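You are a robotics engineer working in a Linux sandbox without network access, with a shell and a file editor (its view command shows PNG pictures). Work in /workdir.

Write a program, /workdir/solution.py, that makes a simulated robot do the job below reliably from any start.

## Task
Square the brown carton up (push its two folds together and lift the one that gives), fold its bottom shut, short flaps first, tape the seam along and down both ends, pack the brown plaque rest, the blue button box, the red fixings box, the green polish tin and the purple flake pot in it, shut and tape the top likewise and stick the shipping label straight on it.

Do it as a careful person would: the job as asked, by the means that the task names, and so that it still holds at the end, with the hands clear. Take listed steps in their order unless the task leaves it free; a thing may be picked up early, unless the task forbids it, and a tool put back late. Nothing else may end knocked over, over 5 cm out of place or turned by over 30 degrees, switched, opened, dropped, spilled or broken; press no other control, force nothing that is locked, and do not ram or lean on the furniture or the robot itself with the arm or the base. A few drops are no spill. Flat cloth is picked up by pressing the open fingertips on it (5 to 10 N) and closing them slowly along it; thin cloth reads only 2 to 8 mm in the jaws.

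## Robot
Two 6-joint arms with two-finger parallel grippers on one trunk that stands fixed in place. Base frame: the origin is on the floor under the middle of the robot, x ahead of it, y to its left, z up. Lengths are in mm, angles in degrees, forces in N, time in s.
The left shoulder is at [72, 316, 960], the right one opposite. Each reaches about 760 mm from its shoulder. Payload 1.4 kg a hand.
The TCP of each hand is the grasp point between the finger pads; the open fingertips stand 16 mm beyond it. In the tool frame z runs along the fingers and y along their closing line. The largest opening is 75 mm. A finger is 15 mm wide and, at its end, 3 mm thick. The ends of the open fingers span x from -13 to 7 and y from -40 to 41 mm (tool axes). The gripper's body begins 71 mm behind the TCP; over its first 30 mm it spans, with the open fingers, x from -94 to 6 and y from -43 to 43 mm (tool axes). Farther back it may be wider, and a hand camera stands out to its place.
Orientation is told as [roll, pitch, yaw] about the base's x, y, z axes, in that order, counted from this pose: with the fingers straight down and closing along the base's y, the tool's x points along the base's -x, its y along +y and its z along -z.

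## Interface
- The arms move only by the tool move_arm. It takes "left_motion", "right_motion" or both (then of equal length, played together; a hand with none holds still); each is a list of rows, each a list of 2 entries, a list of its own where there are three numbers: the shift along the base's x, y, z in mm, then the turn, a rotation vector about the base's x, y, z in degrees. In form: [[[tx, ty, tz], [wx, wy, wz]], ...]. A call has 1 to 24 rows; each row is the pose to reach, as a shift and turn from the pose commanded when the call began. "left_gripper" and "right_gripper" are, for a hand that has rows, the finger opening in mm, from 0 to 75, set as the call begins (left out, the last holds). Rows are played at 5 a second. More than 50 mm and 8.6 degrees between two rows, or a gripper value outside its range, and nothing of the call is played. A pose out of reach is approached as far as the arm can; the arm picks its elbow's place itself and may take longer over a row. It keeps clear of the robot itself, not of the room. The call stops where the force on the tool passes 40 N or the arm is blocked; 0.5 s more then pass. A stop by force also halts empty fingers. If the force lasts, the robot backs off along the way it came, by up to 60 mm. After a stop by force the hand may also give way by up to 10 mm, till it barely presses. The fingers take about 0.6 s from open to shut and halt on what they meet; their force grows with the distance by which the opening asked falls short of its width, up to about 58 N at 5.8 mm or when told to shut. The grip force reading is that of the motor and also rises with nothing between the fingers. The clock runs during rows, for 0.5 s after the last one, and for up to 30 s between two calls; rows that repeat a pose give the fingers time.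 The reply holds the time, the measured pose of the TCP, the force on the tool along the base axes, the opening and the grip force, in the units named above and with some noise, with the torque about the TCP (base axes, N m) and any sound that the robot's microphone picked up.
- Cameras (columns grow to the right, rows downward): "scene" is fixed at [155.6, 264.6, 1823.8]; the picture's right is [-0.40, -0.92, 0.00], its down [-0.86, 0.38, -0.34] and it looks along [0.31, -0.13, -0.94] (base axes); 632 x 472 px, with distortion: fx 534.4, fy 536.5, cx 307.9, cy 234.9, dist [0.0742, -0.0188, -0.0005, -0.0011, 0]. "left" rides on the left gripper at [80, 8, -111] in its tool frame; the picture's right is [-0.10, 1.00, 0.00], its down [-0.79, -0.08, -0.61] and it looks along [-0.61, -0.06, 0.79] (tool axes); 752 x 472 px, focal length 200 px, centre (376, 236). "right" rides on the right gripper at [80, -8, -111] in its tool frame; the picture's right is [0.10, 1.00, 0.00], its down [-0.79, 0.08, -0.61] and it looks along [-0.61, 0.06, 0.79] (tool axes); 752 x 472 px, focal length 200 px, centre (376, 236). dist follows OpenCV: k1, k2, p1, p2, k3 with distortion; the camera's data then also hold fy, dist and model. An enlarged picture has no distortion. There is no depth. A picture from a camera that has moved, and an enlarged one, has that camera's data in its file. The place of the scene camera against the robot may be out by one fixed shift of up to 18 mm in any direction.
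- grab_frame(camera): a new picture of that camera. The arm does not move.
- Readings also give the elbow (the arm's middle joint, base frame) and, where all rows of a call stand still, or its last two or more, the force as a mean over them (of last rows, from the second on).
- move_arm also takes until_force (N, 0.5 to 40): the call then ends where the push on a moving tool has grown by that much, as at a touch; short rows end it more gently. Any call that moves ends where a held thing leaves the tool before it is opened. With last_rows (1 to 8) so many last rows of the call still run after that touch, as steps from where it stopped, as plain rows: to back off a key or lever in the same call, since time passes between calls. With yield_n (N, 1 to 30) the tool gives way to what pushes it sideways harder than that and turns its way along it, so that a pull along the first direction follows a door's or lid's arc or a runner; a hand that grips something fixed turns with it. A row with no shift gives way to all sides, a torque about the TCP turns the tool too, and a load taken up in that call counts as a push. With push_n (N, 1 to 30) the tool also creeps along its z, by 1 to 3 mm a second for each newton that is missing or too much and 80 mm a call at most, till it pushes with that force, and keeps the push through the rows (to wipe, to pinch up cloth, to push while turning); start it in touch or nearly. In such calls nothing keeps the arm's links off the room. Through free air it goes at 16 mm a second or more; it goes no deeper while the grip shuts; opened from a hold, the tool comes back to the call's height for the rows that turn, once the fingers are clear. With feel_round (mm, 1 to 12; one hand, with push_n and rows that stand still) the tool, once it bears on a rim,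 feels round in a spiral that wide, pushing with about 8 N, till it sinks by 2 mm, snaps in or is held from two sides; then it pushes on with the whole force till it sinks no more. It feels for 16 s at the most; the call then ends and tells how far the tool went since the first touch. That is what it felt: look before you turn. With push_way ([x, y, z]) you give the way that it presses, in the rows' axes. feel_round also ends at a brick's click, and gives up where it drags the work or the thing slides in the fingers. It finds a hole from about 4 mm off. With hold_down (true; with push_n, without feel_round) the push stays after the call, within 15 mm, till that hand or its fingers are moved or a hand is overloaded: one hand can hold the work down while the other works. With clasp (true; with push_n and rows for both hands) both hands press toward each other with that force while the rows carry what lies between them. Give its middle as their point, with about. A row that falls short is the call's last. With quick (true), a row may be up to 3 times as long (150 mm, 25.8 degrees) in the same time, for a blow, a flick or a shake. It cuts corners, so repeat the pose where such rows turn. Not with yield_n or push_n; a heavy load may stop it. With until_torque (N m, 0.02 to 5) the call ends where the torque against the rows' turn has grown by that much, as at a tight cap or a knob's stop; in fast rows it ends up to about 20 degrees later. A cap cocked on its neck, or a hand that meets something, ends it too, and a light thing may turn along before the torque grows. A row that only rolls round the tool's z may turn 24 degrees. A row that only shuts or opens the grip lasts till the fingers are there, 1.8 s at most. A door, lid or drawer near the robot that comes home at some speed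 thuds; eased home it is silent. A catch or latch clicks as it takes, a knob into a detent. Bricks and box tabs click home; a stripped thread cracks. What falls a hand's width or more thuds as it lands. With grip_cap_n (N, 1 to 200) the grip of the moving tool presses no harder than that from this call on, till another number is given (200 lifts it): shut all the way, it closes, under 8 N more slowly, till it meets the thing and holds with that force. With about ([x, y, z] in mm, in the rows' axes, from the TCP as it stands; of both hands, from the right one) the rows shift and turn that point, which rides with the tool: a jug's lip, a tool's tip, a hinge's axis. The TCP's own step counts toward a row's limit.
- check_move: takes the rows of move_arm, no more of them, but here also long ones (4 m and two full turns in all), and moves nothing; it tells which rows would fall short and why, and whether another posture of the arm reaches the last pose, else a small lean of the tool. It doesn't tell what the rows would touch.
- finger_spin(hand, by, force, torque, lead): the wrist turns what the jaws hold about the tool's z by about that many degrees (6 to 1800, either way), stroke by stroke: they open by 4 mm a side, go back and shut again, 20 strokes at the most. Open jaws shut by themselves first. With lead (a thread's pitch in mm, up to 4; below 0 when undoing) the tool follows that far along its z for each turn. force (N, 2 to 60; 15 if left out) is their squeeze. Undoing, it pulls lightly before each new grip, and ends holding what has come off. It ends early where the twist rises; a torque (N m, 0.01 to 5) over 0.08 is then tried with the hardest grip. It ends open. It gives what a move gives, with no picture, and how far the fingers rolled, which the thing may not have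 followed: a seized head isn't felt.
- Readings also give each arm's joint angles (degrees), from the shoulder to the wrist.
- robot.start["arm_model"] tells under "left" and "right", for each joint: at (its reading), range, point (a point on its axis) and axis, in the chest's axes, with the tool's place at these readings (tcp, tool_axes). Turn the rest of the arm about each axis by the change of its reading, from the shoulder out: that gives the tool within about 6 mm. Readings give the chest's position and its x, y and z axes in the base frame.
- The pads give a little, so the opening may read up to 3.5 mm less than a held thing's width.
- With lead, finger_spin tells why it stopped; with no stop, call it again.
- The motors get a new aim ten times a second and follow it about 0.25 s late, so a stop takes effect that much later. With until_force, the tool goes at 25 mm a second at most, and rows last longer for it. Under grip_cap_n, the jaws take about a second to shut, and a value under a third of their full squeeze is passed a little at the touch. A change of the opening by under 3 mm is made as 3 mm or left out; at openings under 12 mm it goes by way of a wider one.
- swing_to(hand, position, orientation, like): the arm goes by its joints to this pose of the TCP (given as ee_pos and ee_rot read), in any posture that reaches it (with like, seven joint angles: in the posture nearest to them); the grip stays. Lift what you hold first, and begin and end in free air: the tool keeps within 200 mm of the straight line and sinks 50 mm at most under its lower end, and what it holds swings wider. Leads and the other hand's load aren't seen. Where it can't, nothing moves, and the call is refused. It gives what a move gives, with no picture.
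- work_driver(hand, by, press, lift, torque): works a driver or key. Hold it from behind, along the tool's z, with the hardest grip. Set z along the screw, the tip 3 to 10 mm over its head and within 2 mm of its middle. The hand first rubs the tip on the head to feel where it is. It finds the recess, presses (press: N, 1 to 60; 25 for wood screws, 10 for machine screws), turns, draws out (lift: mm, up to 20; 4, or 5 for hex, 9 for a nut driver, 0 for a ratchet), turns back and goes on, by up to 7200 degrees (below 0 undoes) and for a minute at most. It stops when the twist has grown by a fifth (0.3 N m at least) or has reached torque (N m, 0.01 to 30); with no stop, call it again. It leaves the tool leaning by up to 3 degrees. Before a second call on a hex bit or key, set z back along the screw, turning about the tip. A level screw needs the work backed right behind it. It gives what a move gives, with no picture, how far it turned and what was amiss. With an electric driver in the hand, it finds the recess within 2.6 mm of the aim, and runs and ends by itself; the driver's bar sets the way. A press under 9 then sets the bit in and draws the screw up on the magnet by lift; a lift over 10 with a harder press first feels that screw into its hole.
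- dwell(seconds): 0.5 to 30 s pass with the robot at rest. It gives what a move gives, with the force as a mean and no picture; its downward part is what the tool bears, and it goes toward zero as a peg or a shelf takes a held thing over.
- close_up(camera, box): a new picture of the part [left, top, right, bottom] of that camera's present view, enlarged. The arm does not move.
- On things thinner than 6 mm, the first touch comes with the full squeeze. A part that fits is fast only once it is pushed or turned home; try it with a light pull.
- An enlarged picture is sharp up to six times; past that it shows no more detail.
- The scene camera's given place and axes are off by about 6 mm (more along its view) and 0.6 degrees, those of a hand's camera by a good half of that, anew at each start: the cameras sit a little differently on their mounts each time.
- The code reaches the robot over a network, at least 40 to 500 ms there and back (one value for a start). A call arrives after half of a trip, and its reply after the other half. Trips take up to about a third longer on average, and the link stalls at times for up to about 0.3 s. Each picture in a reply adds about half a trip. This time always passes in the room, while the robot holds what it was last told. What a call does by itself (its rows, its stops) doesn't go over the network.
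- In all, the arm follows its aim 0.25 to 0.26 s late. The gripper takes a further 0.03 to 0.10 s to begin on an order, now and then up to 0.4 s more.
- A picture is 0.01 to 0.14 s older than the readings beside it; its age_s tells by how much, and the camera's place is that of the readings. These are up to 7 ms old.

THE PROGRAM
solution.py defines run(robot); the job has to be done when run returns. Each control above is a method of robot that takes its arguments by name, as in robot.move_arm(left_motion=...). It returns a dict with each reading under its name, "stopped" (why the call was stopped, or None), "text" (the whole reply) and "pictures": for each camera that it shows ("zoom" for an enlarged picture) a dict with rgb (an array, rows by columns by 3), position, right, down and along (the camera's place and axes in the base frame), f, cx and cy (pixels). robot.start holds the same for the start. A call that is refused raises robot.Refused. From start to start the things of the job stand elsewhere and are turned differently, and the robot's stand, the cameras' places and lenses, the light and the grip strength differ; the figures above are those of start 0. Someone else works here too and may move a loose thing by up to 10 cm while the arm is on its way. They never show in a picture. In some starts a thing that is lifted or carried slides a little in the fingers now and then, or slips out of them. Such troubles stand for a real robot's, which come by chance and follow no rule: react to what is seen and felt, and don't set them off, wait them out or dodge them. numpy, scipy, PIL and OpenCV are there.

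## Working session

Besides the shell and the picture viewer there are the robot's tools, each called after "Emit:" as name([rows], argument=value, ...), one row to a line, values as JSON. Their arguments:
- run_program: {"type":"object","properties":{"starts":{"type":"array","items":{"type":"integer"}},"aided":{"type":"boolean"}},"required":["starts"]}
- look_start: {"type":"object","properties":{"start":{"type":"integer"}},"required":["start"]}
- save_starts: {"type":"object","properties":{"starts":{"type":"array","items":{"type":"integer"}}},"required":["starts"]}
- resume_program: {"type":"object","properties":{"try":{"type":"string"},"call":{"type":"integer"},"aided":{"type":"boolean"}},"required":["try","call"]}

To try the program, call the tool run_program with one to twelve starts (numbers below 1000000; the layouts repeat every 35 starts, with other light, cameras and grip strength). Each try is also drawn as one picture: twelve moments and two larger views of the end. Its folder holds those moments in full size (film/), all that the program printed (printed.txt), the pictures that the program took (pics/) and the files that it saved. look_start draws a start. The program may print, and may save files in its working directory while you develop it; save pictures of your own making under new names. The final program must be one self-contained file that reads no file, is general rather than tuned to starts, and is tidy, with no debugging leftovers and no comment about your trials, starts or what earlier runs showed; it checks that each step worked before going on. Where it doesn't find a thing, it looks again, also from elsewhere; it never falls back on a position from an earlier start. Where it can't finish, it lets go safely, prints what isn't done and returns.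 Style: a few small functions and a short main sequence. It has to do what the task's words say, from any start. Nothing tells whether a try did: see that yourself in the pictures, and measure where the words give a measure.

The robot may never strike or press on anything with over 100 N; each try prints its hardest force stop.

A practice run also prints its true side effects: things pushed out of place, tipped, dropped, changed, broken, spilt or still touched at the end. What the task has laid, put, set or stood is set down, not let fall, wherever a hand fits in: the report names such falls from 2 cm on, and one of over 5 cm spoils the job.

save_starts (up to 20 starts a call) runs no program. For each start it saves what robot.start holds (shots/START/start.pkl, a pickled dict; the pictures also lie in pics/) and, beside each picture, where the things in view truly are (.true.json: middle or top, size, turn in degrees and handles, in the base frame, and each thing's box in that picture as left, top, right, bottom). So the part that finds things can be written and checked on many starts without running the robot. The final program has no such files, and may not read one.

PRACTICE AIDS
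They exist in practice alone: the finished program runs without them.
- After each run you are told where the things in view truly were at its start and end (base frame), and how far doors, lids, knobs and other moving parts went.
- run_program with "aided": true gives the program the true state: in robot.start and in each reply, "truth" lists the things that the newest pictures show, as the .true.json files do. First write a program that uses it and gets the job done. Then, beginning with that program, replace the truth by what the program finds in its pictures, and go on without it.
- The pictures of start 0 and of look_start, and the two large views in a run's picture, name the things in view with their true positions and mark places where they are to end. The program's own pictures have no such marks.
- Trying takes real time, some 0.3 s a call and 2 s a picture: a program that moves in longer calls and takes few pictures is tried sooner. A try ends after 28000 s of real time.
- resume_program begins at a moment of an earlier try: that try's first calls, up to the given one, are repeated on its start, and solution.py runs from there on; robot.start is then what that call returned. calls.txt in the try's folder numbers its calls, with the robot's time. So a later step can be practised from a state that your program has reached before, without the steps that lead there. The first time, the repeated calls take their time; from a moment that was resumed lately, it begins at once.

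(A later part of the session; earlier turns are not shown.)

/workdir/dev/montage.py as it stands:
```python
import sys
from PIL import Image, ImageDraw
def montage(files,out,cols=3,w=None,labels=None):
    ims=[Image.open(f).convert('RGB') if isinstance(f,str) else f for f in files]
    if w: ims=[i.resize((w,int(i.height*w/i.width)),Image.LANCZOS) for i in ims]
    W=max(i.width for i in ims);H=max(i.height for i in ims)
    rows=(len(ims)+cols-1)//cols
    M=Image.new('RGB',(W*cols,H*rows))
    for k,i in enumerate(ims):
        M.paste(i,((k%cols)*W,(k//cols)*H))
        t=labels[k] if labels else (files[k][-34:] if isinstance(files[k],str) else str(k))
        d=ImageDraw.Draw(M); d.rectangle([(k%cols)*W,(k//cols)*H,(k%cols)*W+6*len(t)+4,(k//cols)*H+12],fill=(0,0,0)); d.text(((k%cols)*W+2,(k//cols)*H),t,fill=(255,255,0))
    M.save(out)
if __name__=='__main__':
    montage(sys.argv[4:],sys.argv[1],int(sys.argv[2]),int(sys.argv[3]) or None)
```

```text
truly, at the start (base frame, mm): brown carton middle [343.0, 144.0, 742.0], turned -66.0 degrees; brown plaque rest middle [574.0, 559.0, 767.0], turned -54.0 degrees; brown carton inside top [302.0, 126.0, 828.0], turned -66.0 degrees; blue button box middle [353.0, 455.0, 769.0], turned -54.0 degrees; red fixings box middle [472.0, 436.0, 770.0], turned -54.0 degrees; green polish tin middle [490.0, 548.0, 766.0], turned -54.0 degrees; purple flake pot middle [413.0, 523.0, 774.0], turned -54.0 degrees; shipping label middle [354.0, -387.0, 830.0], turned -86.0 degrees; brown carton back bottom flap middle [325.0, -49.0, 752.0], turned to 0.0 degrees (shut 90.0, open 0.0); brown carton front bottom flap middle [257.0, 106.0, 742.0], turned to 0.0 degrees (shut 90.0, open 0.0); brown carton left bottom flap middle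 [246.0, 140.0, 749.0], turned to 0.0 degrees (shut 90.0, open 0.0); brown carton back wall middle [411.0, -12.0, 752.0], turned to 178.0 degrees (shut 90.0, open 0.0); brown carton left wall middle [328.0, 176.0, 749.0], turned to 2.0 degrees (shut 90.0, open 0.0); brown carton back top flap middle [497.0, 26.0, 752.0], turned to 0.0 degrees (shut 90.0, open 0.0); brown carton front top flap middle [429.0, 182.0, 742.0], turned to 0.0 degrees (shut 90.0, open 0.0); brown carton left top flap middle [411.0, 212.0, 749.0], turned to 0.0 degrees (shut 90.0, open 0.0)
truly, at the end (base frame, mm): brown carton middle [463.0, -123.0, 792.0], turned -168.0 degrees; brown carton inside top [446.0, -38.0, 748.0], turned -168.0 degrees; shipping label middle [447.0, -77.0, 845.0], turned -78.0 degrees; brown carton right top flap middle [368.0, -54.0, 839.0], turned to 90.0 degrees (shut 90.0, open 0.0); brown carton front top flap middle [454.0, -81.0, 843.0], turned to 90.2 degrees (shut 90.0, open 0.0); red tape gun middle [382.0, -227.0, 784.0], turned 3.0 degrees; brown carton right wall middle [326.0, -62.0, 792.0], turned to 89.8 degrees (shut 90.0, open 0.0); label feeder middle [380.0, -385.0, 792.0], turned -86.0 degrees; brown carton back top flap middle [437.0, 5.0, 843.0], turned to 90.2 degrees (shut 90.0, open 0.0); packing board middle [394.0, -312.0, 747.0], turned -86.0 degrees; brown carton left top flap middle [523.0, -22.0, 839.0], turned to 90.0 degrees (shut 90.0, open 0.0); brown carton front bottom flap middle [454.0, -81.0, 742.0], turned to 90.0 degrees (shut 90.0, open 0.0); order board middle [463.0, 491.0, 747.0], turned -54.0 degrees; brown carton back wall middle [428.0, 47.0, 792.0], turned to 90.2 degrees (shut 90.0, open 0.0)
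truly, parts that move: brown carton back bottom flap turns from 90 (shut) to 0 (open) degrees: 0 at the start, 0 to 90.3 on the way, 90 at the end; brown carton front bottom flap turns from 90 (shut) to 0 (open) degrees: 0 at the start, 0 to 90.3 on the way, 90 at the end; brown carton left bottom flap turns from 90 (shut) to 0 (open) degrees: 0 at the start, 0 to 143.3 on the way, 89.7 at the end; brown carton back wall turns from 90 (shut) to 0 (open) degrees: 178 at the start, 45 to 178 on the way, 90.2 at the end; brown carton left wall turns from 90 (shut) to 0 (open) degrees: 2 at the start, 2 to 119.6 on the way, 89.8 at the end; brown carton back top flap turns from 90 (shut) to 0 (open) degrees: 0 at the start, -0.1 to 90.3 on the way, 90.2 at the end; brown carton front top flap turns from 90 (shut) to 0 (open) degrees: 0 at the start, -6.8 to 90.3 on the way, 90.2 at the end; brown carton left top flap turns from 90 (shut) to 0 (open) degrees: 0 at the start, -75.8 to 137.2 on the way, 90 at the end
The carton is packed, taped and labelled.

start 174: the program ran to its end; ended at 1216 s after 553 calls; force stops 1, the hardest at 42 N; side effects: none; picture: runs/100_start174/film.png
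truly, at the start (base frame, mm): brown carton middle [496.0, 114.0, 742.0], turned -95.0 degrees; brown plaque rest middle [386.0, 360.0, 767.0], turned 124.0 degrees; brown carton inside top [452.0, 118.0, 828.0], turned -95.0 degrees; blue button box middle [610.0, 457.0, 769.0], turned 124.0 degrees; red fixings box middle [492.0, 480.0, 770.0], turned 124.0 degrees; green polish tin middle [470.0, 369.0, 766.0], turned 124.0 degrees; purple flake pot middle [548.0, 391.0, 774.0], turned 124.0 degrees; shipping label middle [460.0, -412.0, 830.0], turned -85.0 degrees; brown carton back bottom flap middle [388.0, -47.0, 752.0], turned to 0.0 degrees (shut 90.0, open 0.0); brown carton right bottom flap middle [389.0, -83.0, 745.0], turned to -0.0 degrees (shut 90.0, open 0.0); brown carton back wall middle [481.0, -56.0, 752.0], turned to 178.0 degrees (shut 90.0, open 0.0); brown carton front bottom flap middle [403.0, 122.0, 742.0], turned to 0.0 degrees (shut 90.0, open 0.0); brown carton left bottom flap middle [410.0, 156.0, 749.0], turned to 0.0 degrees (shut 90.0, open 0.0); brown carton left wall middle [499.0, 149.0, 749.0], turned to 2.0 degrees (shut 90.0, open 0.0); brown carton back top flap middle [575.0, -64.0, 752.0], turned to 0.0 degrees (shut 90.0, open 0.0); red tape gun middle [490.0, -252.0, 784.0], turned 5.0 degrees
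truly, at the end (base frame, mm): brown carton middle [470.0, -117.0, 792.0], turned -166.0 degrees; brown carton inside top [449.0, -33.0, 748.0], turned -166.0 degrees; shipping label middle [453.0, -69.0, 845.0], turned -75.0 degrees; brown carton right top flap middle [372.0, -52.0, 839.0], turned to 90.0 degrees (shut 90.0, open 0.0); brown carton front top flap middle [459.0, -75.0, 843.0], turned to 90.2 degrees (shut 90.0, open 0.0); brown carton right wall middle [330.0, -62.0, 792.0], turned to 89.8 degrees (shut 90.0, open 0.0); brown carton back top flap middle [438.0, 10.0, 843.0], turned to 90.2 degrees (shut 90.0, open 0.0); label feeder middle [486.0, -411.0, 792.0], turned -85.0 degrees; red tape gun middle [517.0, -295.0, 784.0], turned -16.0 degrees; brown carton left top flap middle [525.0, -14.0, 839.0], turned to 90.0 degrees (shut 90.0, open 0.0); packing board middle [499.0, -337.0, 747.0], turned -85.0 degrees; brown carton back wall middle [428.0, 52.0, 792.0], turned to 90.2 degrees (shut 90.0, open 0.0); brown carton front bottom flap middle [459.0, -75.0, 742.0], turned to 90.0 degrees (shut 90.0, open 0.0); order board middle [499.0, 424.0, 747.0], turned 124.0 degrees
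truly, parts that move: brown carton back bottom flap turns from 90 (shut) to 0 (open) degrees: 0 at the start, -0.3 to 90.3 on the way, 90 at the end; brown carton right bottom flap turns from 90 (shut) to 0 (open) degrees: -0 at the start, -0 to 148.1 on the way, 89.7 at the end; brown carton back wall turns from 90 (shut) to 0 (open) degrees: 178 at the start, 45 to 178 on the way, 90.2 at the end; brown carton front bottom flap turns from 90 (shut) to 0 (open) degrees: 0 at the start, -0.2 to 90.3 on the way, 90 at the end; brown carton left bottom flap turns from 90 (shut) to 0 (open) degrees: 0 at the start, 0 to 143.1 on the way, 89.7 at the end; brown carton left wall turns from 90 (shut) to 0 (open) degrees: 2 at the start, 2 to 122.1 on the way, 89.8 at the end; brown carton back top flap turns from 90 (shut) to 0 (open) degrees: 0 at the start, -1 to 90.3 on the way, 90.2 at the end; brown carton left top flap turns from 90 (shut) to 0 (open) degrees: 0 at the start, -79.3 to 137.3 on the way, 90 at the end
Backing off: stopped in row 19 (right hand): the force on the tool passed its limit at 42 N (the readings are from after the stop); the commanded pose is now the measured one
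The carton is packed, taped and labelled.

start 175: the program ran to its end; ended at 836 s after 392 calls; force stops 0; side effects: none; picture: runs/100_start175/film.png
truly, at the start (base frame, mm): brown plaque rest middle [454.0, 527.0, 767.0], turned 67.0 degrees; brown carton inside top [442.0, 133.0, 828.0], turned -90.0 degrees; blue button box middle [656.0, 390.0, 769.0], turned 67.0 degrees; red fixings box middle [612.0, 502.0, 770.0], turned 67.0 degrees; green polish tin middle [507.0, 460.0, 766.0], turned 67.0 degrees; purple flake pot middle [567.0, 407.0, 774.0], turned 67.0 degrees; shipping label middle [465.0, -407.0, 830.0], turned -88.0 degrees; label feeder middle [491.0, -406.0, 792.0], turned -88.0 degrees; packing board middle [507.0, -334.0, 747.0], turned -88.0 degrees; red tape gun middle [502.0, -248.0, 784.0], turned 2.0 degrees; brown carton left bottom flap middle [396.0, 168.0, 749.0], turned to 0.0 degrees (shut 90.0, open 0.0); brown carton front bottom flap middle [393.0, 132.0, 742.0], turned to 0.0 degrees (shut 90.0, open 0.0); brown carton right bottom flap middle [398.0, -73.0, 745.0], turned to -0.0 degrees (shut 90.0, open 0.0); brown carton left wall middle [486.0, 168.0, 749.0], turned to 2.0 degrees (shut 90.0, open 0.0); brown carton back bottom flap middle [394.0, -38.0, 752.0], turned to 0.0 degrees (shut 90.0, open 0.0); order board middle [569.0, 466.0, 747.0], turned 67.0 degrees
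truly, at the end (base frame, mm): brown carton middle [459.0, -131.0, 792.0], turned -169.0 degrees; brown carton inside top [442.0, -46.0, 748.0], turned -169.0 degrees; blue button box middle [500.0, -9.0, 761.0], turned -170.0 degrees; shipping label middle [447.0, -85.0, 845.0], turned -80.0 degrees; brown carton right top flap middle [365.0, -60.0, 839.0], turned to 90.0 degrees (shut 90.0, open 0.0); brown carton front top flap middle [450.0, -88.0, 843.0], turned to 90.2 degrees (shut 90.0, open 0.0); brown carton right wall middle [322.0, -69.0, 792.0], turned to 89.8 degrees (shut 90.0, open 0.0); brown carton back top flap middle [433.0, -3.0, 843.0], turned to 90.2 degrees (shut 90.0, open 0.0); red tape gun middle [499.0, -251.0, 784.0], turned -1.0 degrees; brown carton left top flap middle [519.0, -31.0, 839.0], turned to 90.0 degrees (shut 90.0, open 0.0); label feeder middle [491.0, -406.0, 792.0], turned -88.0 degrees; packing board middle [507.0, -334.0, 747.0], turned -88.0 degrees; brown carton front bottom flap middle [450.0, -88.0, 742.0], turned to 90.0 degrees (shut 90.0, open 0.0); brown carton back wall middle [425.0, 40.0, 792.0], turned to 90.2 degrees (shut 90.0, open 0.0)
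truly, parts that move: brown carton left bottom flap turns from 90 (shut) to 0 (open) degrees: 0 at the start, 0 to 145.6 on the way, 89.7 at the end; brown carton front bottom flap turns from 90 (shut) to 0 (open) degrees: 0 at the start, 0 to 90.3 on the way, 90 at the end; brown carton right bottom flap turns from 90 (shut) to 0 (open) degrees: -0 at the start, -0 to 145 on the way, 89.7 at the end; brown carton left wall turns from 90 (shut) to 0 (open) degrees: 2 at the start, 2 to 135 on the way, 89.8 at the end; brown carton back bottom flap turns from 90 (shut) to 0 (open) degrees: 0 at the start, 0 to 90.3 on the way, 90 at the end; brown carton left top flap turns from 90 (shut) to 0 (open) degrees: 0 at the start, -78.5 to 137.2 on the way, 90 at the end; brown carton front top flap turns from 90 (shut) to 0 (open) degrees: 0 at the start, -6.5 to 90.3 on the way, 90.2 at the end; brown carton right wall turns from 90 (shut) to 0 (open) degrees: 2 at the start, 2 to 135 on the way, 89.8 at the end
The carton is packed, taped and labelled.

start 176: the program ran to its end; ended at 790 s after 384 calls; force stops 0; side effects: none; picture: runs/100_start176/film.png
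truly, at the start (base frame, mm): brown carton middle [513.0, -15.0, 742.0], turned -87.0 degrees; brown plaque rest middle [583.0, 495.0, 767.0], turned -20.0 degrees; brown carton inside top [468.0, -18.0, 828.0], turned -87.0 degrees; blue button box middle [457.0, 286.0, 769.0], turned -20.0 degrees; red fixings box middle [567.0, 336.0, 770.0], turned -20.0 degrees; green polish tin middle [519.0, 439.0, 766.0], turned -20.0 degrees; purple flake pot middle [469.0, 375.0, 774.0], turned -20.0 degrees; shipping label middle [461.0, -527.0, 830.0], turned -91.0 degrees; brown carton back bottom flap middle [429.0, -190.0, 752.0], turned to 0.0 degrees (shut 90.0, open 0.0); brown carton front bottom flap middle [419.0, -21.0, 742.0], turned to 0.0 degrees (shut 90.0, open 0.0); brown carton left bottom flap middle [421.0, 14.0, 749.0], turned to 0.0 degrees (shut 90.0, open 0.0); brown carton right bottom flap middle [435.0, -225.0, 745.0], turned to -0.0 degrees (shut 90.0, open 0.0); brown carton back wall middle [523.0, -185.0, 752.0], turned to 178.0 degrees (shut 90.0, open 0.0); brown carton left wall middle [511.0, 20.0, 749.0], turned to 2.0 degrees (shut 90.0, open 0.0); brown carton back top flap middle [617.0, -179.0, 752.0], turned to 0.0 degrees (shut 90.0, open 0.0); brown carton front top flap middle [606.0, -10.0, 742.0], turned to 0.0 degrees (shut 90.0, open 0.0)
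truly, at the end (base frame, mm): brown carton middle [485.0, -119.0, 792.0], turned -167.0 degrees; brown carton inside top [465.0, -34.0, 748.0], turned -167.0 degrees; blue button box middle [517.0, 4.0, 761.0], turned -169.0 degrees; red fixings box middle [398.0, -89.0, 762.0], turned -168.0 degrees; shipping label middle [472.0, -72.0, 845.0], turned -76.0 degrees; brown carton right top flap middle [388.0, -52.0, 839.0], turned to 90.0 degrees (shut 90.0, open 0.0); brown carton front top flap middle [475.0, -77.0, 843.0], turned to 90.2 degrees (shut 90.0, open 0.0); brown carton right wall middle [346.0, -62.0, 792.0], turned to 89.8 degrees (shut 90.0, open 0.0); red tape gun middle [503.0, -372.0, 784.0], turned -4.0 degrees; brown carton back top flap middle [455.0, 8.0, 843.0], turned to 90.2 degrees (shut 90.0, open 0.0); brown carton back wall middle [445.0, 50.0, 792.0], turned to 90.2 degrees (shut 90.0, open 0.0); order board middle [528.0, 377.0, 747.0], turned -20.0 degrees; brown carton left top flap middle [541.0, -17.0, 839.0], turned to 90.0 degrees (shut 90.0, open 0.0); label feeder middle [487.0, -527.0, 792.0], turned -91.0 degrees; packing board middle [507.0, -456.0, 747.0], turned -91.0 degrees; brown carton front bottom flap middle [475.0, -77.0, 742.0], turned to 90.0 degrees (shut 90.0, open 0.0)
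truly, parts that move: brown carton back bottom flap turns from 90 (shut) to 0 (open) degrees: 0 at the start, 0 to 90.3 on the way, 90 at the end; brown carton front bottom flap turns from 90 (shut) to 0 (open) degrees: 0 at the start, 0 to 90.3 on the way, 90 at the end; brown carton left bottom flap turns from 90 (shut) to 0 (open) degrees: 0 at the start, 0 to 146.3 on the way, 89.7 at the end; brown carton right bottom flap turns from 90 (shut) to 0 (open) degrees: -0 at the start, -0 to 144.5 on the way, 89.7 at the end; brown carton back wall turns from 90 (shut) to 0 (open) degrees: 178 at the start, 45 to 178 on the way, 90.2 at the end; brown carton left wall turns from 90 (shut) to 0 (open) degrees: 2 at the start, 2 to 119.4 on the way, 89.8 at the end; brown carton back top flap turns from 90 (shut) to 0 (open) degrees: 0 at the start, -0.4 to 90.3 on the way, 90.2 at the end; brown carton front top flap turns from 90 (shut) to 0 (open) degrees: 0 at the start, -4.9 to 90.3 on the way, 90.2 at the end
The carton is packed, taped and labelled.

start 177: the program ran to its end; ended at 863 s after 384 calls; force stops 0; side effects: none; picture: runs/100_start177/film.png
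truly, at the start (base frame, mm): brown carton middle [382.0, 37.0, 742.0], turned -107.0 degrees; brown plaque rest middle [500.0, 488.0, 767.0], turned -26.0 degrees; brown carton inside top [339.0, 50.0, 828.0], turned -107.0 degrees; blue button box middle [353.0, 293.0, 769.0], turned -26.0 degrees; red fixings box middle [467.0, 331.0, 770.0], turned -26.0 degrees; green polish tin middle [431.0, 439.0, 766.0], turned -26.0 degrees; purple flake pot middle [374.0, 381.0, 774.0], turned -26.0 degrees; shipping label middle [303.0, -522.0, 830.0], turned -93.0 degrees; brown carton back bottom flap middle [243.0, -98.0, 752.0], turned to 0.0 degrees (shut 90.0, open 0.0); brown carton front bottom flap middle [292.0, 64.0, 742.0], turned to 0.0 degrees (shut 90.0, open 0.0); brown carton left bottom flap middle [306.0, 97.0, 749.0], turned to 0.0 degrees (shut 90.0, open 0.0); brown carton back wall middle [333.0, -125.0, 752.0], turned to 178.0 degrees (shut 90.0, open 0.0); brown carton right bottom flap middle [237.0, -133.0, 745.0], turned to -0.0 degrees (shut 90.0, open 0.0); brown carton left wall middle [392.0, 71.0, 749.0], turned to 2.0 degrees (shut 90.0, open 0.0); brown carton back top flap middle [423.0, -152.0, 752.0], turned to 0.0 degrees (shut 90.0, open 0.0); brown carton front top flap middle [472.0, 10.0, 742.0], turned to 0.0 degrees (shut 90.0, open 0.0)
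truly, at the end (base frame, mm): brown carton middle [462.0, -127.0, 792.0], turned -169.0 degrees; brown carton inside top [445.0, -42.0, 748.0], turned -169.0 degrees; shipping label middle [450.0, -80.0, 845.0], turned -78.0 degrees; red tape gun middle [352.0, -374.0, 784.0], turned -6.0 degrees; brown carton right top flap middle [368.0, -58.0, 839.0], turned to 90.0 degrees (shut 90.0, open 0.0); brown carton front top flap middle [454.0, -85.0, 843.0], turned to 90.2 degrees (shut 90.0, open 0.0); brown carton right wall middle [326.0, -66.0, 792.0], turned to 89.8 degrees (shut 90.0, open 0.0); order board middle [433.0, 376.0, 747.0], turned -26.0 degrees; brown carton back top flap middle [436.0, 0.0, 843.0], turned to 90.2 degrees (shut 90.0, open 0.0); label feeder middle [329.0, -524.0, 792.0], turned -93.0 degrees; packing board middle [351.0, -453.0, 747.0], turned -93.0 degrees; brown carton back wall middle [428.0, 43.0, 792.0], turned to 90.2 degrees (shut 90.0, open 0.0); brown carton left top flap middle [522.0, -27.0, 839.0], turned to 90.0 degrees (shut 90.0, open 0.0); brown carton front bottom flap middle [454.0, -85.0, 742.0], turned to 90.0 degrees (shut 90.0, open 0.0)
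truly, parts that move: brown carton back bottom flap turns from 90 (shut) to 0 (open) degrees: 0 at the start, 0 to 90.3 on the way, 90 at the end; brown carton front bottom flap turns from 90 (shut) to 0 (open) degrees: 0 at the start, 0 to 90.3 on the way, 90 at the end; brown carton left bottom flap turns from 90 (shut) to 0 (open) degrees: 0 at the start, 0 to 144.3 on the way, 89.7 at the end; brown carton back wall turns from 90 (shut) to 0 (open) degrees: 178 at the start, 45 to 178 on the way, 90.2 at the end; brown carton right bottom flap turns from 90 (shut) to 0 (open) degrees: -0 at the start, -0 to 144.4 on the way, 89.7 at the end; brown carton left wall turns from 90 (shut) to 0 (open) degrees: 2 at the start, 2 to 135 on the way, 89.8 at the end; brown carton back top flap turns from 90 (shut) to 0 (open) degrees: 0 at the start, -0.1 to 90.3 on the way, 90.2 at the end; brown carton front top flap turns from 90 (shut) to 0 (open) degrees: 0 at the start, -4.4 to 90.3 on the way, 90.2 at the end
The carton is packed, taped and labelled.

start 178: the program ran to its end; ended at 930 s after 377 calls; force stops 0; side effects: none; picture: runs/100_start178/film.png
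truly, at the start (base frame, mm): brown carton middle [380.0, 44.0, 742.0], turned -100.0 degrees; brown plaque rest middle [475.0, 249.0, 767.0], turned 179.0 degrees; brown carton inside top [337.0, 52.0, 828.0], turned -100.0 degrees; blue button box middle [526.0, 488.0, 769.0], turned 179.0 degrees; red fixings box middle [439.0, 405.0, 770.0], turned 179.0 degrees; green polish tin middle [517.0, 323.0, 766.0], turned 179.0 degrees; purple flake pot middle [544.0, 399.0, 774.0], turned 179.0 degrees; shipping label middle [311.0, -512.0, 830.0], turned -90.0 degrees; brown carton back bottom flap middle [258.0, -106.0, 752.0], turned to 0.0 degrees (shut 90.0, open 0.0); brown carton back wall middle [350.0, -123.0, 752.0], turned to 178.0 degrees (shut 90.0, open 0.0); brown carton front bottom flap middle [288.0, 61.0, 742.0], turned to 0.0 degrees (shut 90.0, open 0.0); brown carton left bottom flap middle [298.0, 95.0, 749.0], turned to 0.0 degrees (shut 90.0, open 0.0); brown carton left wall middle [387.0, 79.0, 749.0], turned to 2.0 degrees (shut 90.0, open 0.0); brown carton back top flap middle [443.0, -139.0, 752.0], turned to 0.0 degrees (shut 90.0, open 0.0); brown carton front top flap middle [473.0, 28.0, 742.0], turned to 0.0 degrees (shut 90.0, open 0.0); brown carton left top flap middle [475.0, 63.0, 749.0], turned to 0.0 degrees (shut 90.0, open 0.0)
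truly, at the end (base frame, mm): brown carton middle [474.0, -119.0, 792.0], turned -168.0 degrees; brown plaque rest middle [493.0, -63.0, 759.0], turned 12.0 degrees; brown carton inside top [457.0, -34.0, 748.0], turned -168.0 degrees; shipping label middle [458.0, -67.0, 845.0], turned -77.0 degrees; red tape gun middle [349.0, -362.0, 784.0], turned -3.0 degrees; brown carton right top flap middle [379.0, -49.0, 839.0], turned to 90.0 degrees (shut 90.0, open 0.0); brown carton front top flap middle [466.0, -76.0, 843.0], turned to 90.2 degrees (shut 90.0, open 0.0); label feeder middle [337.0, -512.0, 792.0], turned -90.0 degrees; brown carton back top flap middle [448.0, 9.0, 843.0], turned to 90.1 degrees (shut 90.0, open 0.0); packing board middle [356.0, -439.0, 747.0], turned -90.0 degrees; brown carton right wall middle [337.0, -58.0, 792.0], turned to 89.8 degrees (shut 90.0, open 0.0); brown carton back wall middle [439.0, 51.0, 792.0], turned to 90.2 degrees (shut 90.0, open 0.0); order board middle [489.0, 378.0, 747.0], turned 179.0 degrees; brown carton left top flap middle [534.0, -18.0, 839.0], turned to 90.0 degrees (shut 90.0, open 0.0)
truly, parts that move: brown carton back bottom flap turns from 90 (shut) to 0 (open) degrees: 0 at the start, 0 to 90.3 on the way, 90 at the end; brown carton back wall turns from 90 (shut) to 0 (open) degrees: 178 at the start, 45 to 178 on the way, 90.2 at the end; brown carton front bottom flap turns from 90 (shut) to 0 (open) degrees: 0 at the start, 0 to 90.3 on the way, 90 at the end; brown carton left bottom flap turns from 90 (shut) to 0 (open) degrees: 0 at the start, 0 to 143.3 on the way, 89.7 at the end; brown carton left wall turns from 90 (shut) to 0 (open) degrees: 2 at the start, 2 to 119.3 on the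 way, 89.8 at the end; brown carton back top flap turns from 90 (shut) to 0 (open) degrees: 0 at the start, 0 to 90.3 on the way, 90.1 at the end; brown carton front top flap turns from 90 (shut) to 0 (open) degrees: 0 at the start, -5.5 to 90.3 on the way, 90.2 at the end; brown carton left top flap turns from 90 (shut) to 0 (open) degrees: 0 at the start, -73.2 to 137.2 on the way, 90 at the end
The carton is packed, taped and labelled.

start 179: the program ran to its end; ended at 862 s after 391 calls; force stops 0; side effects: none; picture: runs/100_start179/film.png
truly, at the start (base frame, mm): brown carton middle [445.0, 123.0, 742.0], turned -94.0 degrees; brown plaque rest middle [736.0, 408.0, 767.0], turned -91.0 degrees; brown carton inside top [400.0, 126.0, 828.0], turned -94.0 degrees; blue button box middle [496.0, 458.0, 769.0], turned -91.0 degrees; red fixings box middle [580.0, 371.0, 770.0], turned -91.0 degrees; green polish tin middle [661.0, 450.0, 766.0], turned -91.0 degrees; purple flake pot middle [585.0, 476.0, 774.0], turned -91.0 degrees; shipping label middle [455.0, -414.0, 830.0], turned -88.0 degrees; brown carton back bottom flap middle [340.0, -41.0, 752.0], turned to 0.0 degrees (shut 90.0, open 0.0); brown carton front bottom flap middle [351.0, 129.0, 742.0], turned to 0.0 degrees (shut 90.0, open 0.0); brown carton back wall middle [434.0, -47.0, 752.0], turned to 178.0 degrees (shut 90.0, open 0.0); brown carton left bottom flap middle [357.0, 164.0, 749.0], turned to 0.0 degrees (shut 90.0, open 0.0); brown carton left wall middle [447.0, 158.0, 749.0], turned to 2.0 degrees (shut 90.0, open 0.0); brown carton back top flap middle [528.0, -53.0, 752.0], turned to 0.0 degrees (shut 90.0, open 0.0); brown carton front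 top flap middle [539.0, 117.0, 742.0], turned to 0.0 degrees (shut 90.0, open 0.0); brown carton left top flap middle [537.0, 152.0, 749.0], turned to 0.0 degrees (shut 90.0, open 0.0)
truly, at the end (base frame, mm): brown carton middle [469.0, -125.0, 792.0], turned -169.0 degrees; brown plaque rest middle [490.0, -73.0, 759.0], turned 12.0 degrees; brown carton inside top [452.0, -40.0, 748.0], turned -169.0 degrees; shipping label middle [456.0, -76.0, 845.0], turned -78.0 degrees; brown carton right top flap middle [375.0, -56.0, 839.0], turned to 90.0 degrees (shut 90.0, open 0.0); brown carton front top flap middle [461.0, -83.0, 843.0], turned to 90.2 degrees (shut 90.0, open 0.0); brown carton right wall middle [332.0, -64.0, 792.0], turned to 89.8 degrees (shut 90.0, open 0.0); red tape gun middle [495.0, -254.0, 784.0], turned 0.0 degrees; brown carton back top flap middle [443.0, 3.0, 843.0], turned to 90.2 degrees (shut 90.0, open 0.0); label feeder middle [481.0, -413.0, 792.0], turned -88.0 degrees; brown carton left top flap middle [529.0, -24.0, 839.0], turned to 90.0 degrees (shut 90.0, open 0.0); packing board middle [498.0, -340.0, 747.0], turned -88.0 degrees; brown carton back wall middle [434.0, 45.0, 792.0], turned to 90.2 degrees (shut 90.0, open 0.0); brown carton front bottom flap middle [461.0, -83.0, 742.0], turned to 90.0 degrees (shut 90.0, open 0.0)
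truly, parts that move: brown carton back bottom flap turns from 90 (shut) to 0 (open) degrees: 0 at the start, 0 to 90.3 on the way, 90 at the end; brown carton front bottom flap turns from 90 (shut) to 0 (open) degrees: 0 at the start, 0 to 90.3 on the way, 90 at the end; brown carton back wall turns from 90 (shut) to 0 (open) degrees: 178 at the start, 45 to 178 on the way, 90.2 at the end; brown carton left bottom flap turns from 90 (shut) to 0 (open) degrees: 0 at the start, 0 to 146.2 on the way, 89.7 at the end; brown carton left wall turns from 90 (shut) to 0 (open) degrees: 2 at the start, 2 to 120.4 on the way, 89.8 at the end; brown carton back top flap turns from 90 (shut) to 0 (open) degrees: 0 at the start, -0.3 to 90.3 on the way, 90.2 at the end; brown carton front top flap turns from 90 (shut) to 0 (open) degrees: 0 at the start, -6.9 to 90.3 on the way, 90.2 at the end; brown carton left top flap turns from 90 (shut) to 0 (open) degrees: 0 at the start, -78.8 to 137.3 on the way, 90 at the end
The carton is packed, taped and labelled.

start 194: the program ran to its end; ended at 898 s after 392 calls; force stops 0; side effects: none; picture: runs/100_start194/film.png
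truly, at the start (base frame, mm): brown carton middle [344.0, 11.0, 742.0], turned -81.0 degrees; brown plaque rest middle [364.0, 461.0, 767.0], turned 33.0 degrees; brown carton inside top [300.0, 4.0, 828.0], turned -81.0 degrees; blue button box middle [458.0, 236.0, 769.0], turned 33.0 degrees; red fixings box middle [482.0, 354.0, 770.0], turned 33.0 degrees; green polish tin middle [372.0, 377.0, 766.0], turned 33.0 degrees; purple flake pot middle [393.0, 299.0, 774.0], turned 33.0 degrees; shipping label middle [355.0, -525.0, 830.0], turned -88.0 degrees; brown carton front bottom flap middle [252.0, -3.0, 742.0], turned to 0.0 degrees (shut 90.0, open 0.0); brown carton left bottom flap middle [250.0, 32.0, 749.0], turned to 0.0 degrees (shut 90.0, open 0.0); brown carton back bottom flap middle [277.0, -171.0, 752.0], turned to 0.0 degrees (shut 90.0, open 0.0); brown carton left wall middle [339.0, 46.0, 749.0], turned to 2.0 degrees (shut 90.0, open 0.0); brown carton back wall middle [370.0, -157.0, 752.0], turned to 178.0 degrees (shut 90.0, open 0.0); brown carton right bottom flap middle [287.0, -205.0, 745.0], turned to -0.0 degrees (shut 90.0, open 0.0); brown carton right wall middle [376.0, -192.0, 745.0], turned to 2.0 degrees (shut 90.0, open 0.0); brown carton front top flap middle [437.0, 25.0, 742.0], turned to 0.0 degrees (shut 90.0, open 0.0)
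truly, at the end (base frame, mm): brown carton middle [481.0, -116.0, 792.0], turned -167.0 degrees; brown carton inside top [461.0, -31.0, 748.0], turned -167.0 degrees; blue button box middle [516.0, 9.0, 761.0], turned -168.0 degrees; shipping label middle [467.0, -72.0, 845.0], turned -78.0 degrees; red tape gun middle [394.0, -374.0, 784.0], turned -1.0 degrees; brown carton back top flap middle [450.0, 11.0, 843.0], turned to 90.2 degrees (shut 90.0, open 0.0); label feeder middle [381.0, -524.0, 792.0], turned -88.0 degrees; brown carton back wall middle [440.0, 53.0, 792.0], turned to 90.1 degrees (shut 90.0, open 0.0); packing board middle [398.0, -452.0, 747.0], turned -88.0 degrees; brown carton right top flap middle [384.0, -50.0, 839.0], turned to 90.0 degrees (shut 90.0, open 0.0); brown carton front top flap middle [471.0, -74.0, 843.0], turned to 90.2 degrees (shut 90.0, open 0.0); order board middle [427.0, 347.0, 747.0], turned 33.0 degrees; brown carton left top flap middle [537.0, -13.0, 839.0], turned to 90.0 degrees (shut 90.0, open 0.0); brown carton right wall middle [342.0, -59.0, 792.0], turned to 89.9 degrees (shut 90.0, open 0.0)
truly, parts that move: brown carton front bottom flap turns from 90 (shut) to 0 (open) degrees: 0 at the start, 0 to 90.3 on the way, 90 at the end; brown carton left bottom flap turns from 90 (shut) to 0 (open) degrees: 0 at the start, 0 to 142.6 on the way, 89.7 at the end; brown carton back bottom flap turns from 90 (shut) to 0 (open) degrees: 0 at the start, 0 to 90.3 on the way, 90 at the end; brown carton left wall turns from 90 (shut) to 0 (open) degrees: 2 at the start, 2 to 115.6 on the way, 89.9 at the end; brown carton back wall turns from 90 (shut) to 0 (open) degrees: 178 at the start, 45 to 178 on the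 way, 90.1 at the end; brown carton right bottom flap turns from 90 (shut) to 0 (open) degrees: -0 at the start, -0 to 144.1 on the way, 89.7 at the end; brown carton right wall turns from 90 (shut) to 0 (open) degrees: 2 at the start, 2 to 135 on the way, 89.9 at the end; brown carton front top flap turns from 90 (shut) to 0 (open) degrees: 0 at the start, -3.6 to 90.3 on the way, 90.2 at the end
The carton is packed, taped and labelled.

start 203: the program ran to its end; ended at 1128 s after 462 calls; force stops 0; side effects: none; picture: runs/100_start203/film.png
truly, at the start (base frame, mm): brown carton middle [498.0, 57.0, 742.0], turned -92.0 degrees; brown plaque rest middle [539.0, 311.0, 767.0], turned 147.0 degrees; brown carton inside top [453.0, 58.0, 828.0], turned -92.0 degrees; blue button box middle [707.0, 489.0, 769.0], turned 147.0 degrees; red fixings box middle [589.0, 463.0, 770.0], turned 147.0 degrees; green polish tin middle [613.0, 353.0, 766.0], turned 147.0 degrees; purple flake pot middle [676.0, 404.0, 774.0], turned 147.0 degrees; shipping label middle [449.0, -473.0, 830.0], turned -88.0 degrees; label feeder middle [475.0, -472.0, 792.0], turned -88.0 degrees; packing board middle [492.0, -400.0, 747.0], turned -88.0 degrees; red tape gun middle [487.0, -314.0, 784.0], turned 2.0 degrees; brown carton right bottom flap middle [401.0, -145.0, 745.0], turned to -0.0 degrees (shut 90.0, open 0.0); brown carton back bottom flap middle [398.0, -110.0, 752.0], turned to 0.0 degrees (shut 90.0, open 0.0); brown carton back wall middle [492.0, -113.0, 752.0], turned to 178.0 degrees (shut 90.0, open 0.0)
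truly, at the end (base frame, mm): brown carton middle [456.0, -135.0, 792.0], turned -172.0 degrees; brown plaque rest middle [478.0, -82.0, 759.0], turned 7.0 degrees; brown carton inside top [445.0, -49.0, 748.0], turned -172.0 degrees; shipping label middle [448.0, -89.0, 845.0], turned -81.0 degrees; brown carton right top flap middle [367.0, -59.0, 839.0], turned to 90.0 degrees (shut 90.0, open 0.0); brown carton front top flap middle [450.0, -92.0, 843.0], turned to 90.2 degrees (shut 90.0, open 0.0); brown carton right wall middle [324.0, -65.0, 792.0], turned to 89.8 degrees (shut 90.0, open 0.0); red tape gun middle [502.0, -319.0, 784.0], turned 0.0 degrees; brown carton back top flap middle [438.0, -6.0, 843.0], turned to 90.1 degrees (shut 90.0, open 0.0); label feeder middle [475.0, -472.0, 792.0], turned -88.0 degrees; brown carton back wall middle [433.0, 37.0, 792.0], turned to 90.2 degrees (shut 90.0, open 0.0); brown carton left top flap middle [522.0, -39.0, 839.0], turned to 90.0 degrees (shut 90.0, open 0.0); packing board middle [492.0, -400.0, 747.0], turned -88.0 degrees; brown carton front bottom flap middle [450.0, -92.0, 742.0], turned to 90.0 degrees (shut 90.0, open 0.0)
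truly, parts that move: brown carton right bottom flap turns from 90 (shut) to 0 (open) degrees: -0 at the start, -0 to 145 on the way, 89.7 at the end; brown carton back bottom flap turns from 90 (shut) to 0 (open) degrees: 0 at the start, 0 to 90.3 on the way, 90 at the end; brown carton back wall turns from 90 (shut) to 0 (open) degrees: 178 at the start, 45 to 178 on the way, 90.2 at the end; brown carton back top flap turns from 90 (shut) to 0 (open) degrees: 0 at the start, -0.5 to 90.3 on the way, 90.1 at the end; brown carton right wall turns from 90 (shut) to 0 (open) degrees: 2 at the start, 2 to 135 on the way, 89.8 at the end; brown carton left bottom flap turns from 90 (shut) to 0 (open) degrees: 0 at the start, 0 to 143.7 on the way, 89.7 at the end; brown carton left wall turns from 90 (shut) to 0 (open) degrees: 2 at the start, 2 to 117.5 on the way, 89.8 at the end; brown carton front bottom flap turns from 90 (shut) to 0 (open) degrees: 0 at the start, 0 to 90.3 on the way, 90 at the end
Backing off: stopped in row 6 (left hand): the held thing left the tool; the commanded pose is now the measured one
Backing off: a pose is out of reach
The carton is packed, taped and labelled.
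```

```bash
cd /workdir/dev; python - <<'E'
import glob
from PIL import Image
from montage import montage
R=sorted(glob.glob('/workdir/runs/100_start*'))
montage([Image.open(sorted(glob.glob(r+'/pics/*.png'))[-4]).convert('RGB') for r in R],'/workdir/view/m2.png',4,440,[r[-3:] for r in R])
print(sorted(x.split('/')[-1] for x in glob.glob(R[0]+'/film/*')))
E
ls ../runs/100_start174/pics | grep png | sed 's/_zoom.png//; s/.png//' | tr '\n' ' '
```

```text
['00_0s.png', '01_27s.png', '02_73s.png', '03_104s.png', '04_154s.png', '05_207s.png', '06_263s.png', '07_330s.png', '08_414s.png', '09_548s.png', '10_686s.png', '11_833s.png']
000_left 000_right 000_scene 005_left 006_right 008_left 009_right 012_left 013_right 015_left 016_right 019_left 020_right 022_left 023_right 027_left 028_right 030_left 031_right 034_left 035_right 037_left 038_right 041_left 042_right 043_scene 044 045 046 049 050 051 059 060 061 072 073 074 086 087 088 100 101 102 114 115 116 124 125 126 132 133 134 140 141 142 148 149 150 160 161 164 166 168 171_right 173_right 175_right 203 204 205 214 215 218 220 223_right 225_right 227_right 248 249 250 259 260 262 264 267_right 269_right 271_right 292 293 294 303 304 306 308 311_right 313_right 315_right 336 337 338 339 344 345 346 351 352 353 364 365 366 377 378 379 384 385 386 391 392 393 396 398 408 410 411 412 414 416 427 429 430 431 433 435 446 448 449 450 452 454 464 466 467 468 471 476 478 489 491 492 494 499 500 501 506 507 508 515 516 517 522 523 524 529 530 531 541 542 544 546 549_right 551_right 553_right 573 574 575 576 579 586 587 588 602 603 604 
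```

View /workdir/runs/100_start174/film.png

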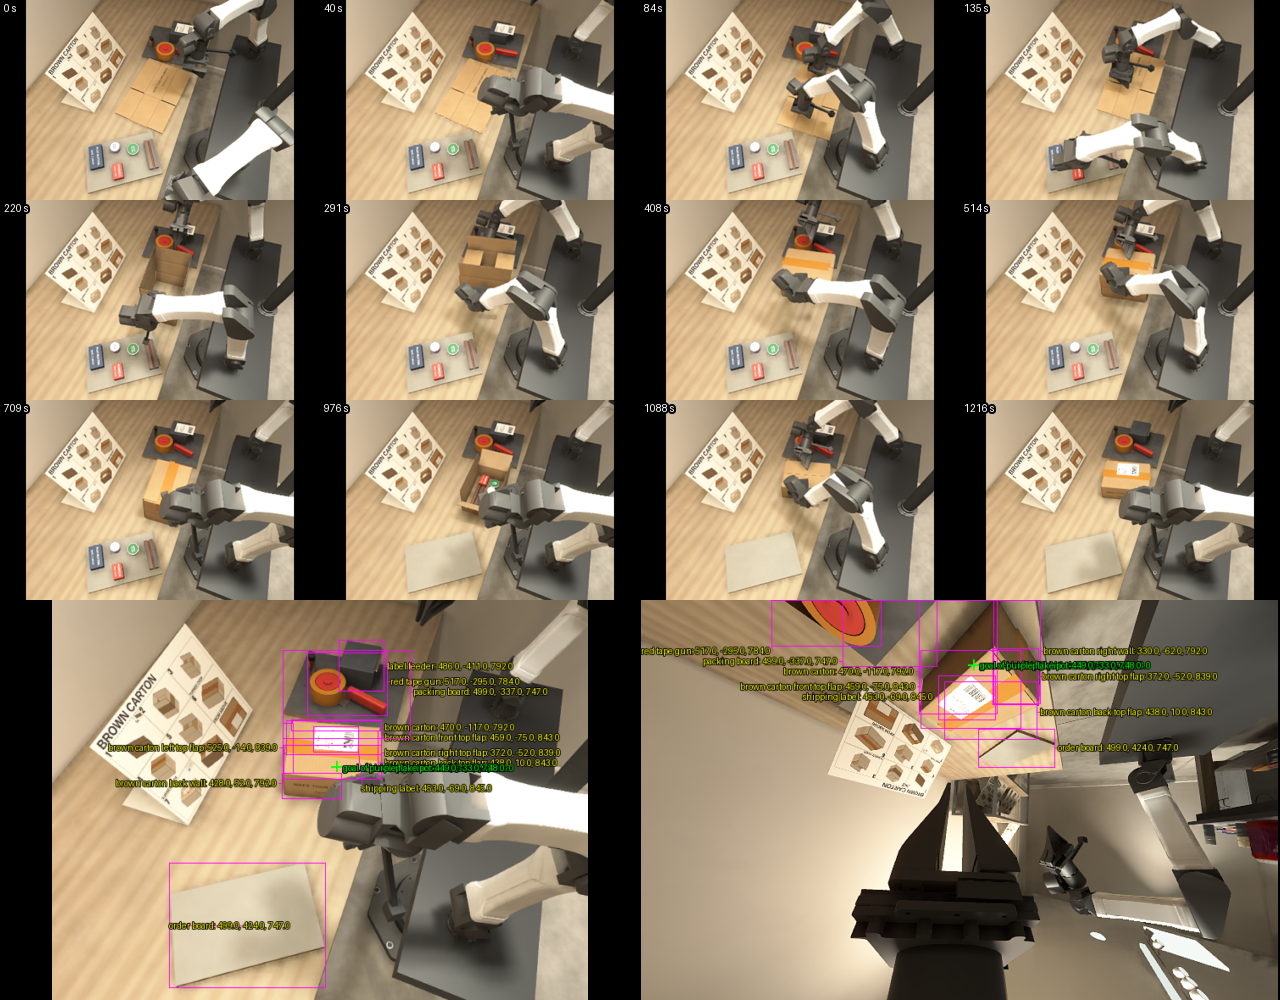

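```bash
cd /workdir/dev; sed -n 40,125p ../runs/100_start174/calls.txt | awk '{printf "%s:%s:%s ", $1,int($2),substr($4,1,5)}'; python - <<'E'
import glob
from PIL import Image
from montage import montage
r='/workdir/runs/100_start174/'
N=[49,51,59,61,72,74,86,88,100,102,114,116]
montage([Image.open(r+'pics/%03d_zoom.png'%n).convert('RGB') for n in N],'/workdir/view/m1.png',4,430,[str(n) for n in N])
E
```

```text
40:41:close 41:72:move_ 42:72:close 43:72:close 44:73:close 45:77:move_ 46:79:move_ 47:83:move_ 48:85:move_ 49:88:move_ 50:88:close 51:88:close 52:88:close 53:93:move_ 54:95:move_ 55:97:move_ 56:99:move_ 57:102:move_ 58:105:move_ 59:108:move_ 60:108:close 61:108:close 62:109:close 63:117:move_ 64:121:move_ 65:124:move_ 66:127:move_ 67:129:move_ 68:135:dwell 69:138:move_ 70:141:move_ 71:141:close 72:141:close 73:141:close 74:155:move_ 75:159:move_ 76:162:move_ 77:164:move_ 78:167:move_ 79:172:dwell 80:176:move_ 81:178:move_ 82:178:close 83:179:close 84:179:close 85:192:move_ 86:194:move_ 87:199:move_ 88:201:move_ 89:205:move_ 90:206:move_ 91:208:move_ 92:209:move_ 93:214:move_ 94:215:close 95:215:close 96:215:close 97:219:move_ 98:223:move_ 99:245:dwell 100:248:move_ 101:250:move_ 102:250:close 103:251:close 104:251:close 105:259:move_ 106:263:move_ 107:265:move_ 108:269:move_ 109:269:close 110:269:close 111:269:close 112:274:move_ 113:278:move_ 114:280:move_ 115:283:move_ 116:283:close 117:283:close 118:283:close 119:288:move_ 120:290:move_ 121:292:move_ 122:295:move_ 123:295:close 124:295:close 125:295:close 
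```

View /workdir/view/m1.png

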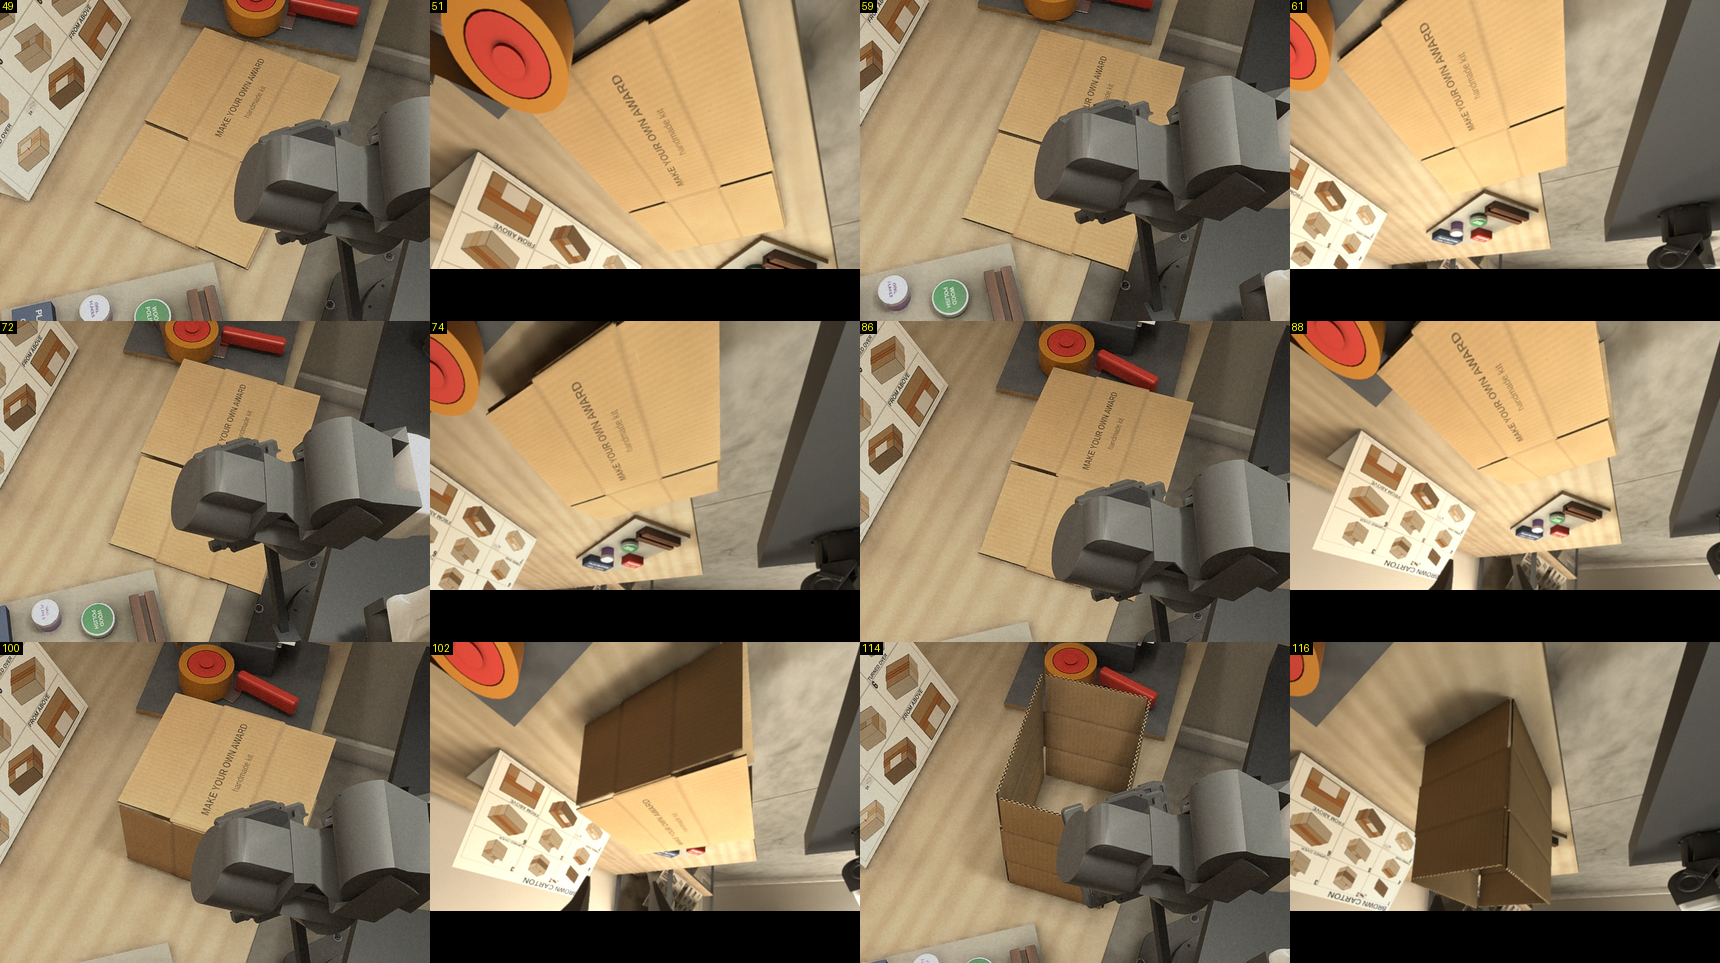

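Emit:
save_starts(starts=[174,203])

```text
shots/174: start.pkl, pics/000_scene.true.json, pics/000_right.true.json, pics/000_left.true.json
shots/203: start.pkl, pics/000_scene.true.json, pics/000_right.true.json, pics/000_left.true.json
```

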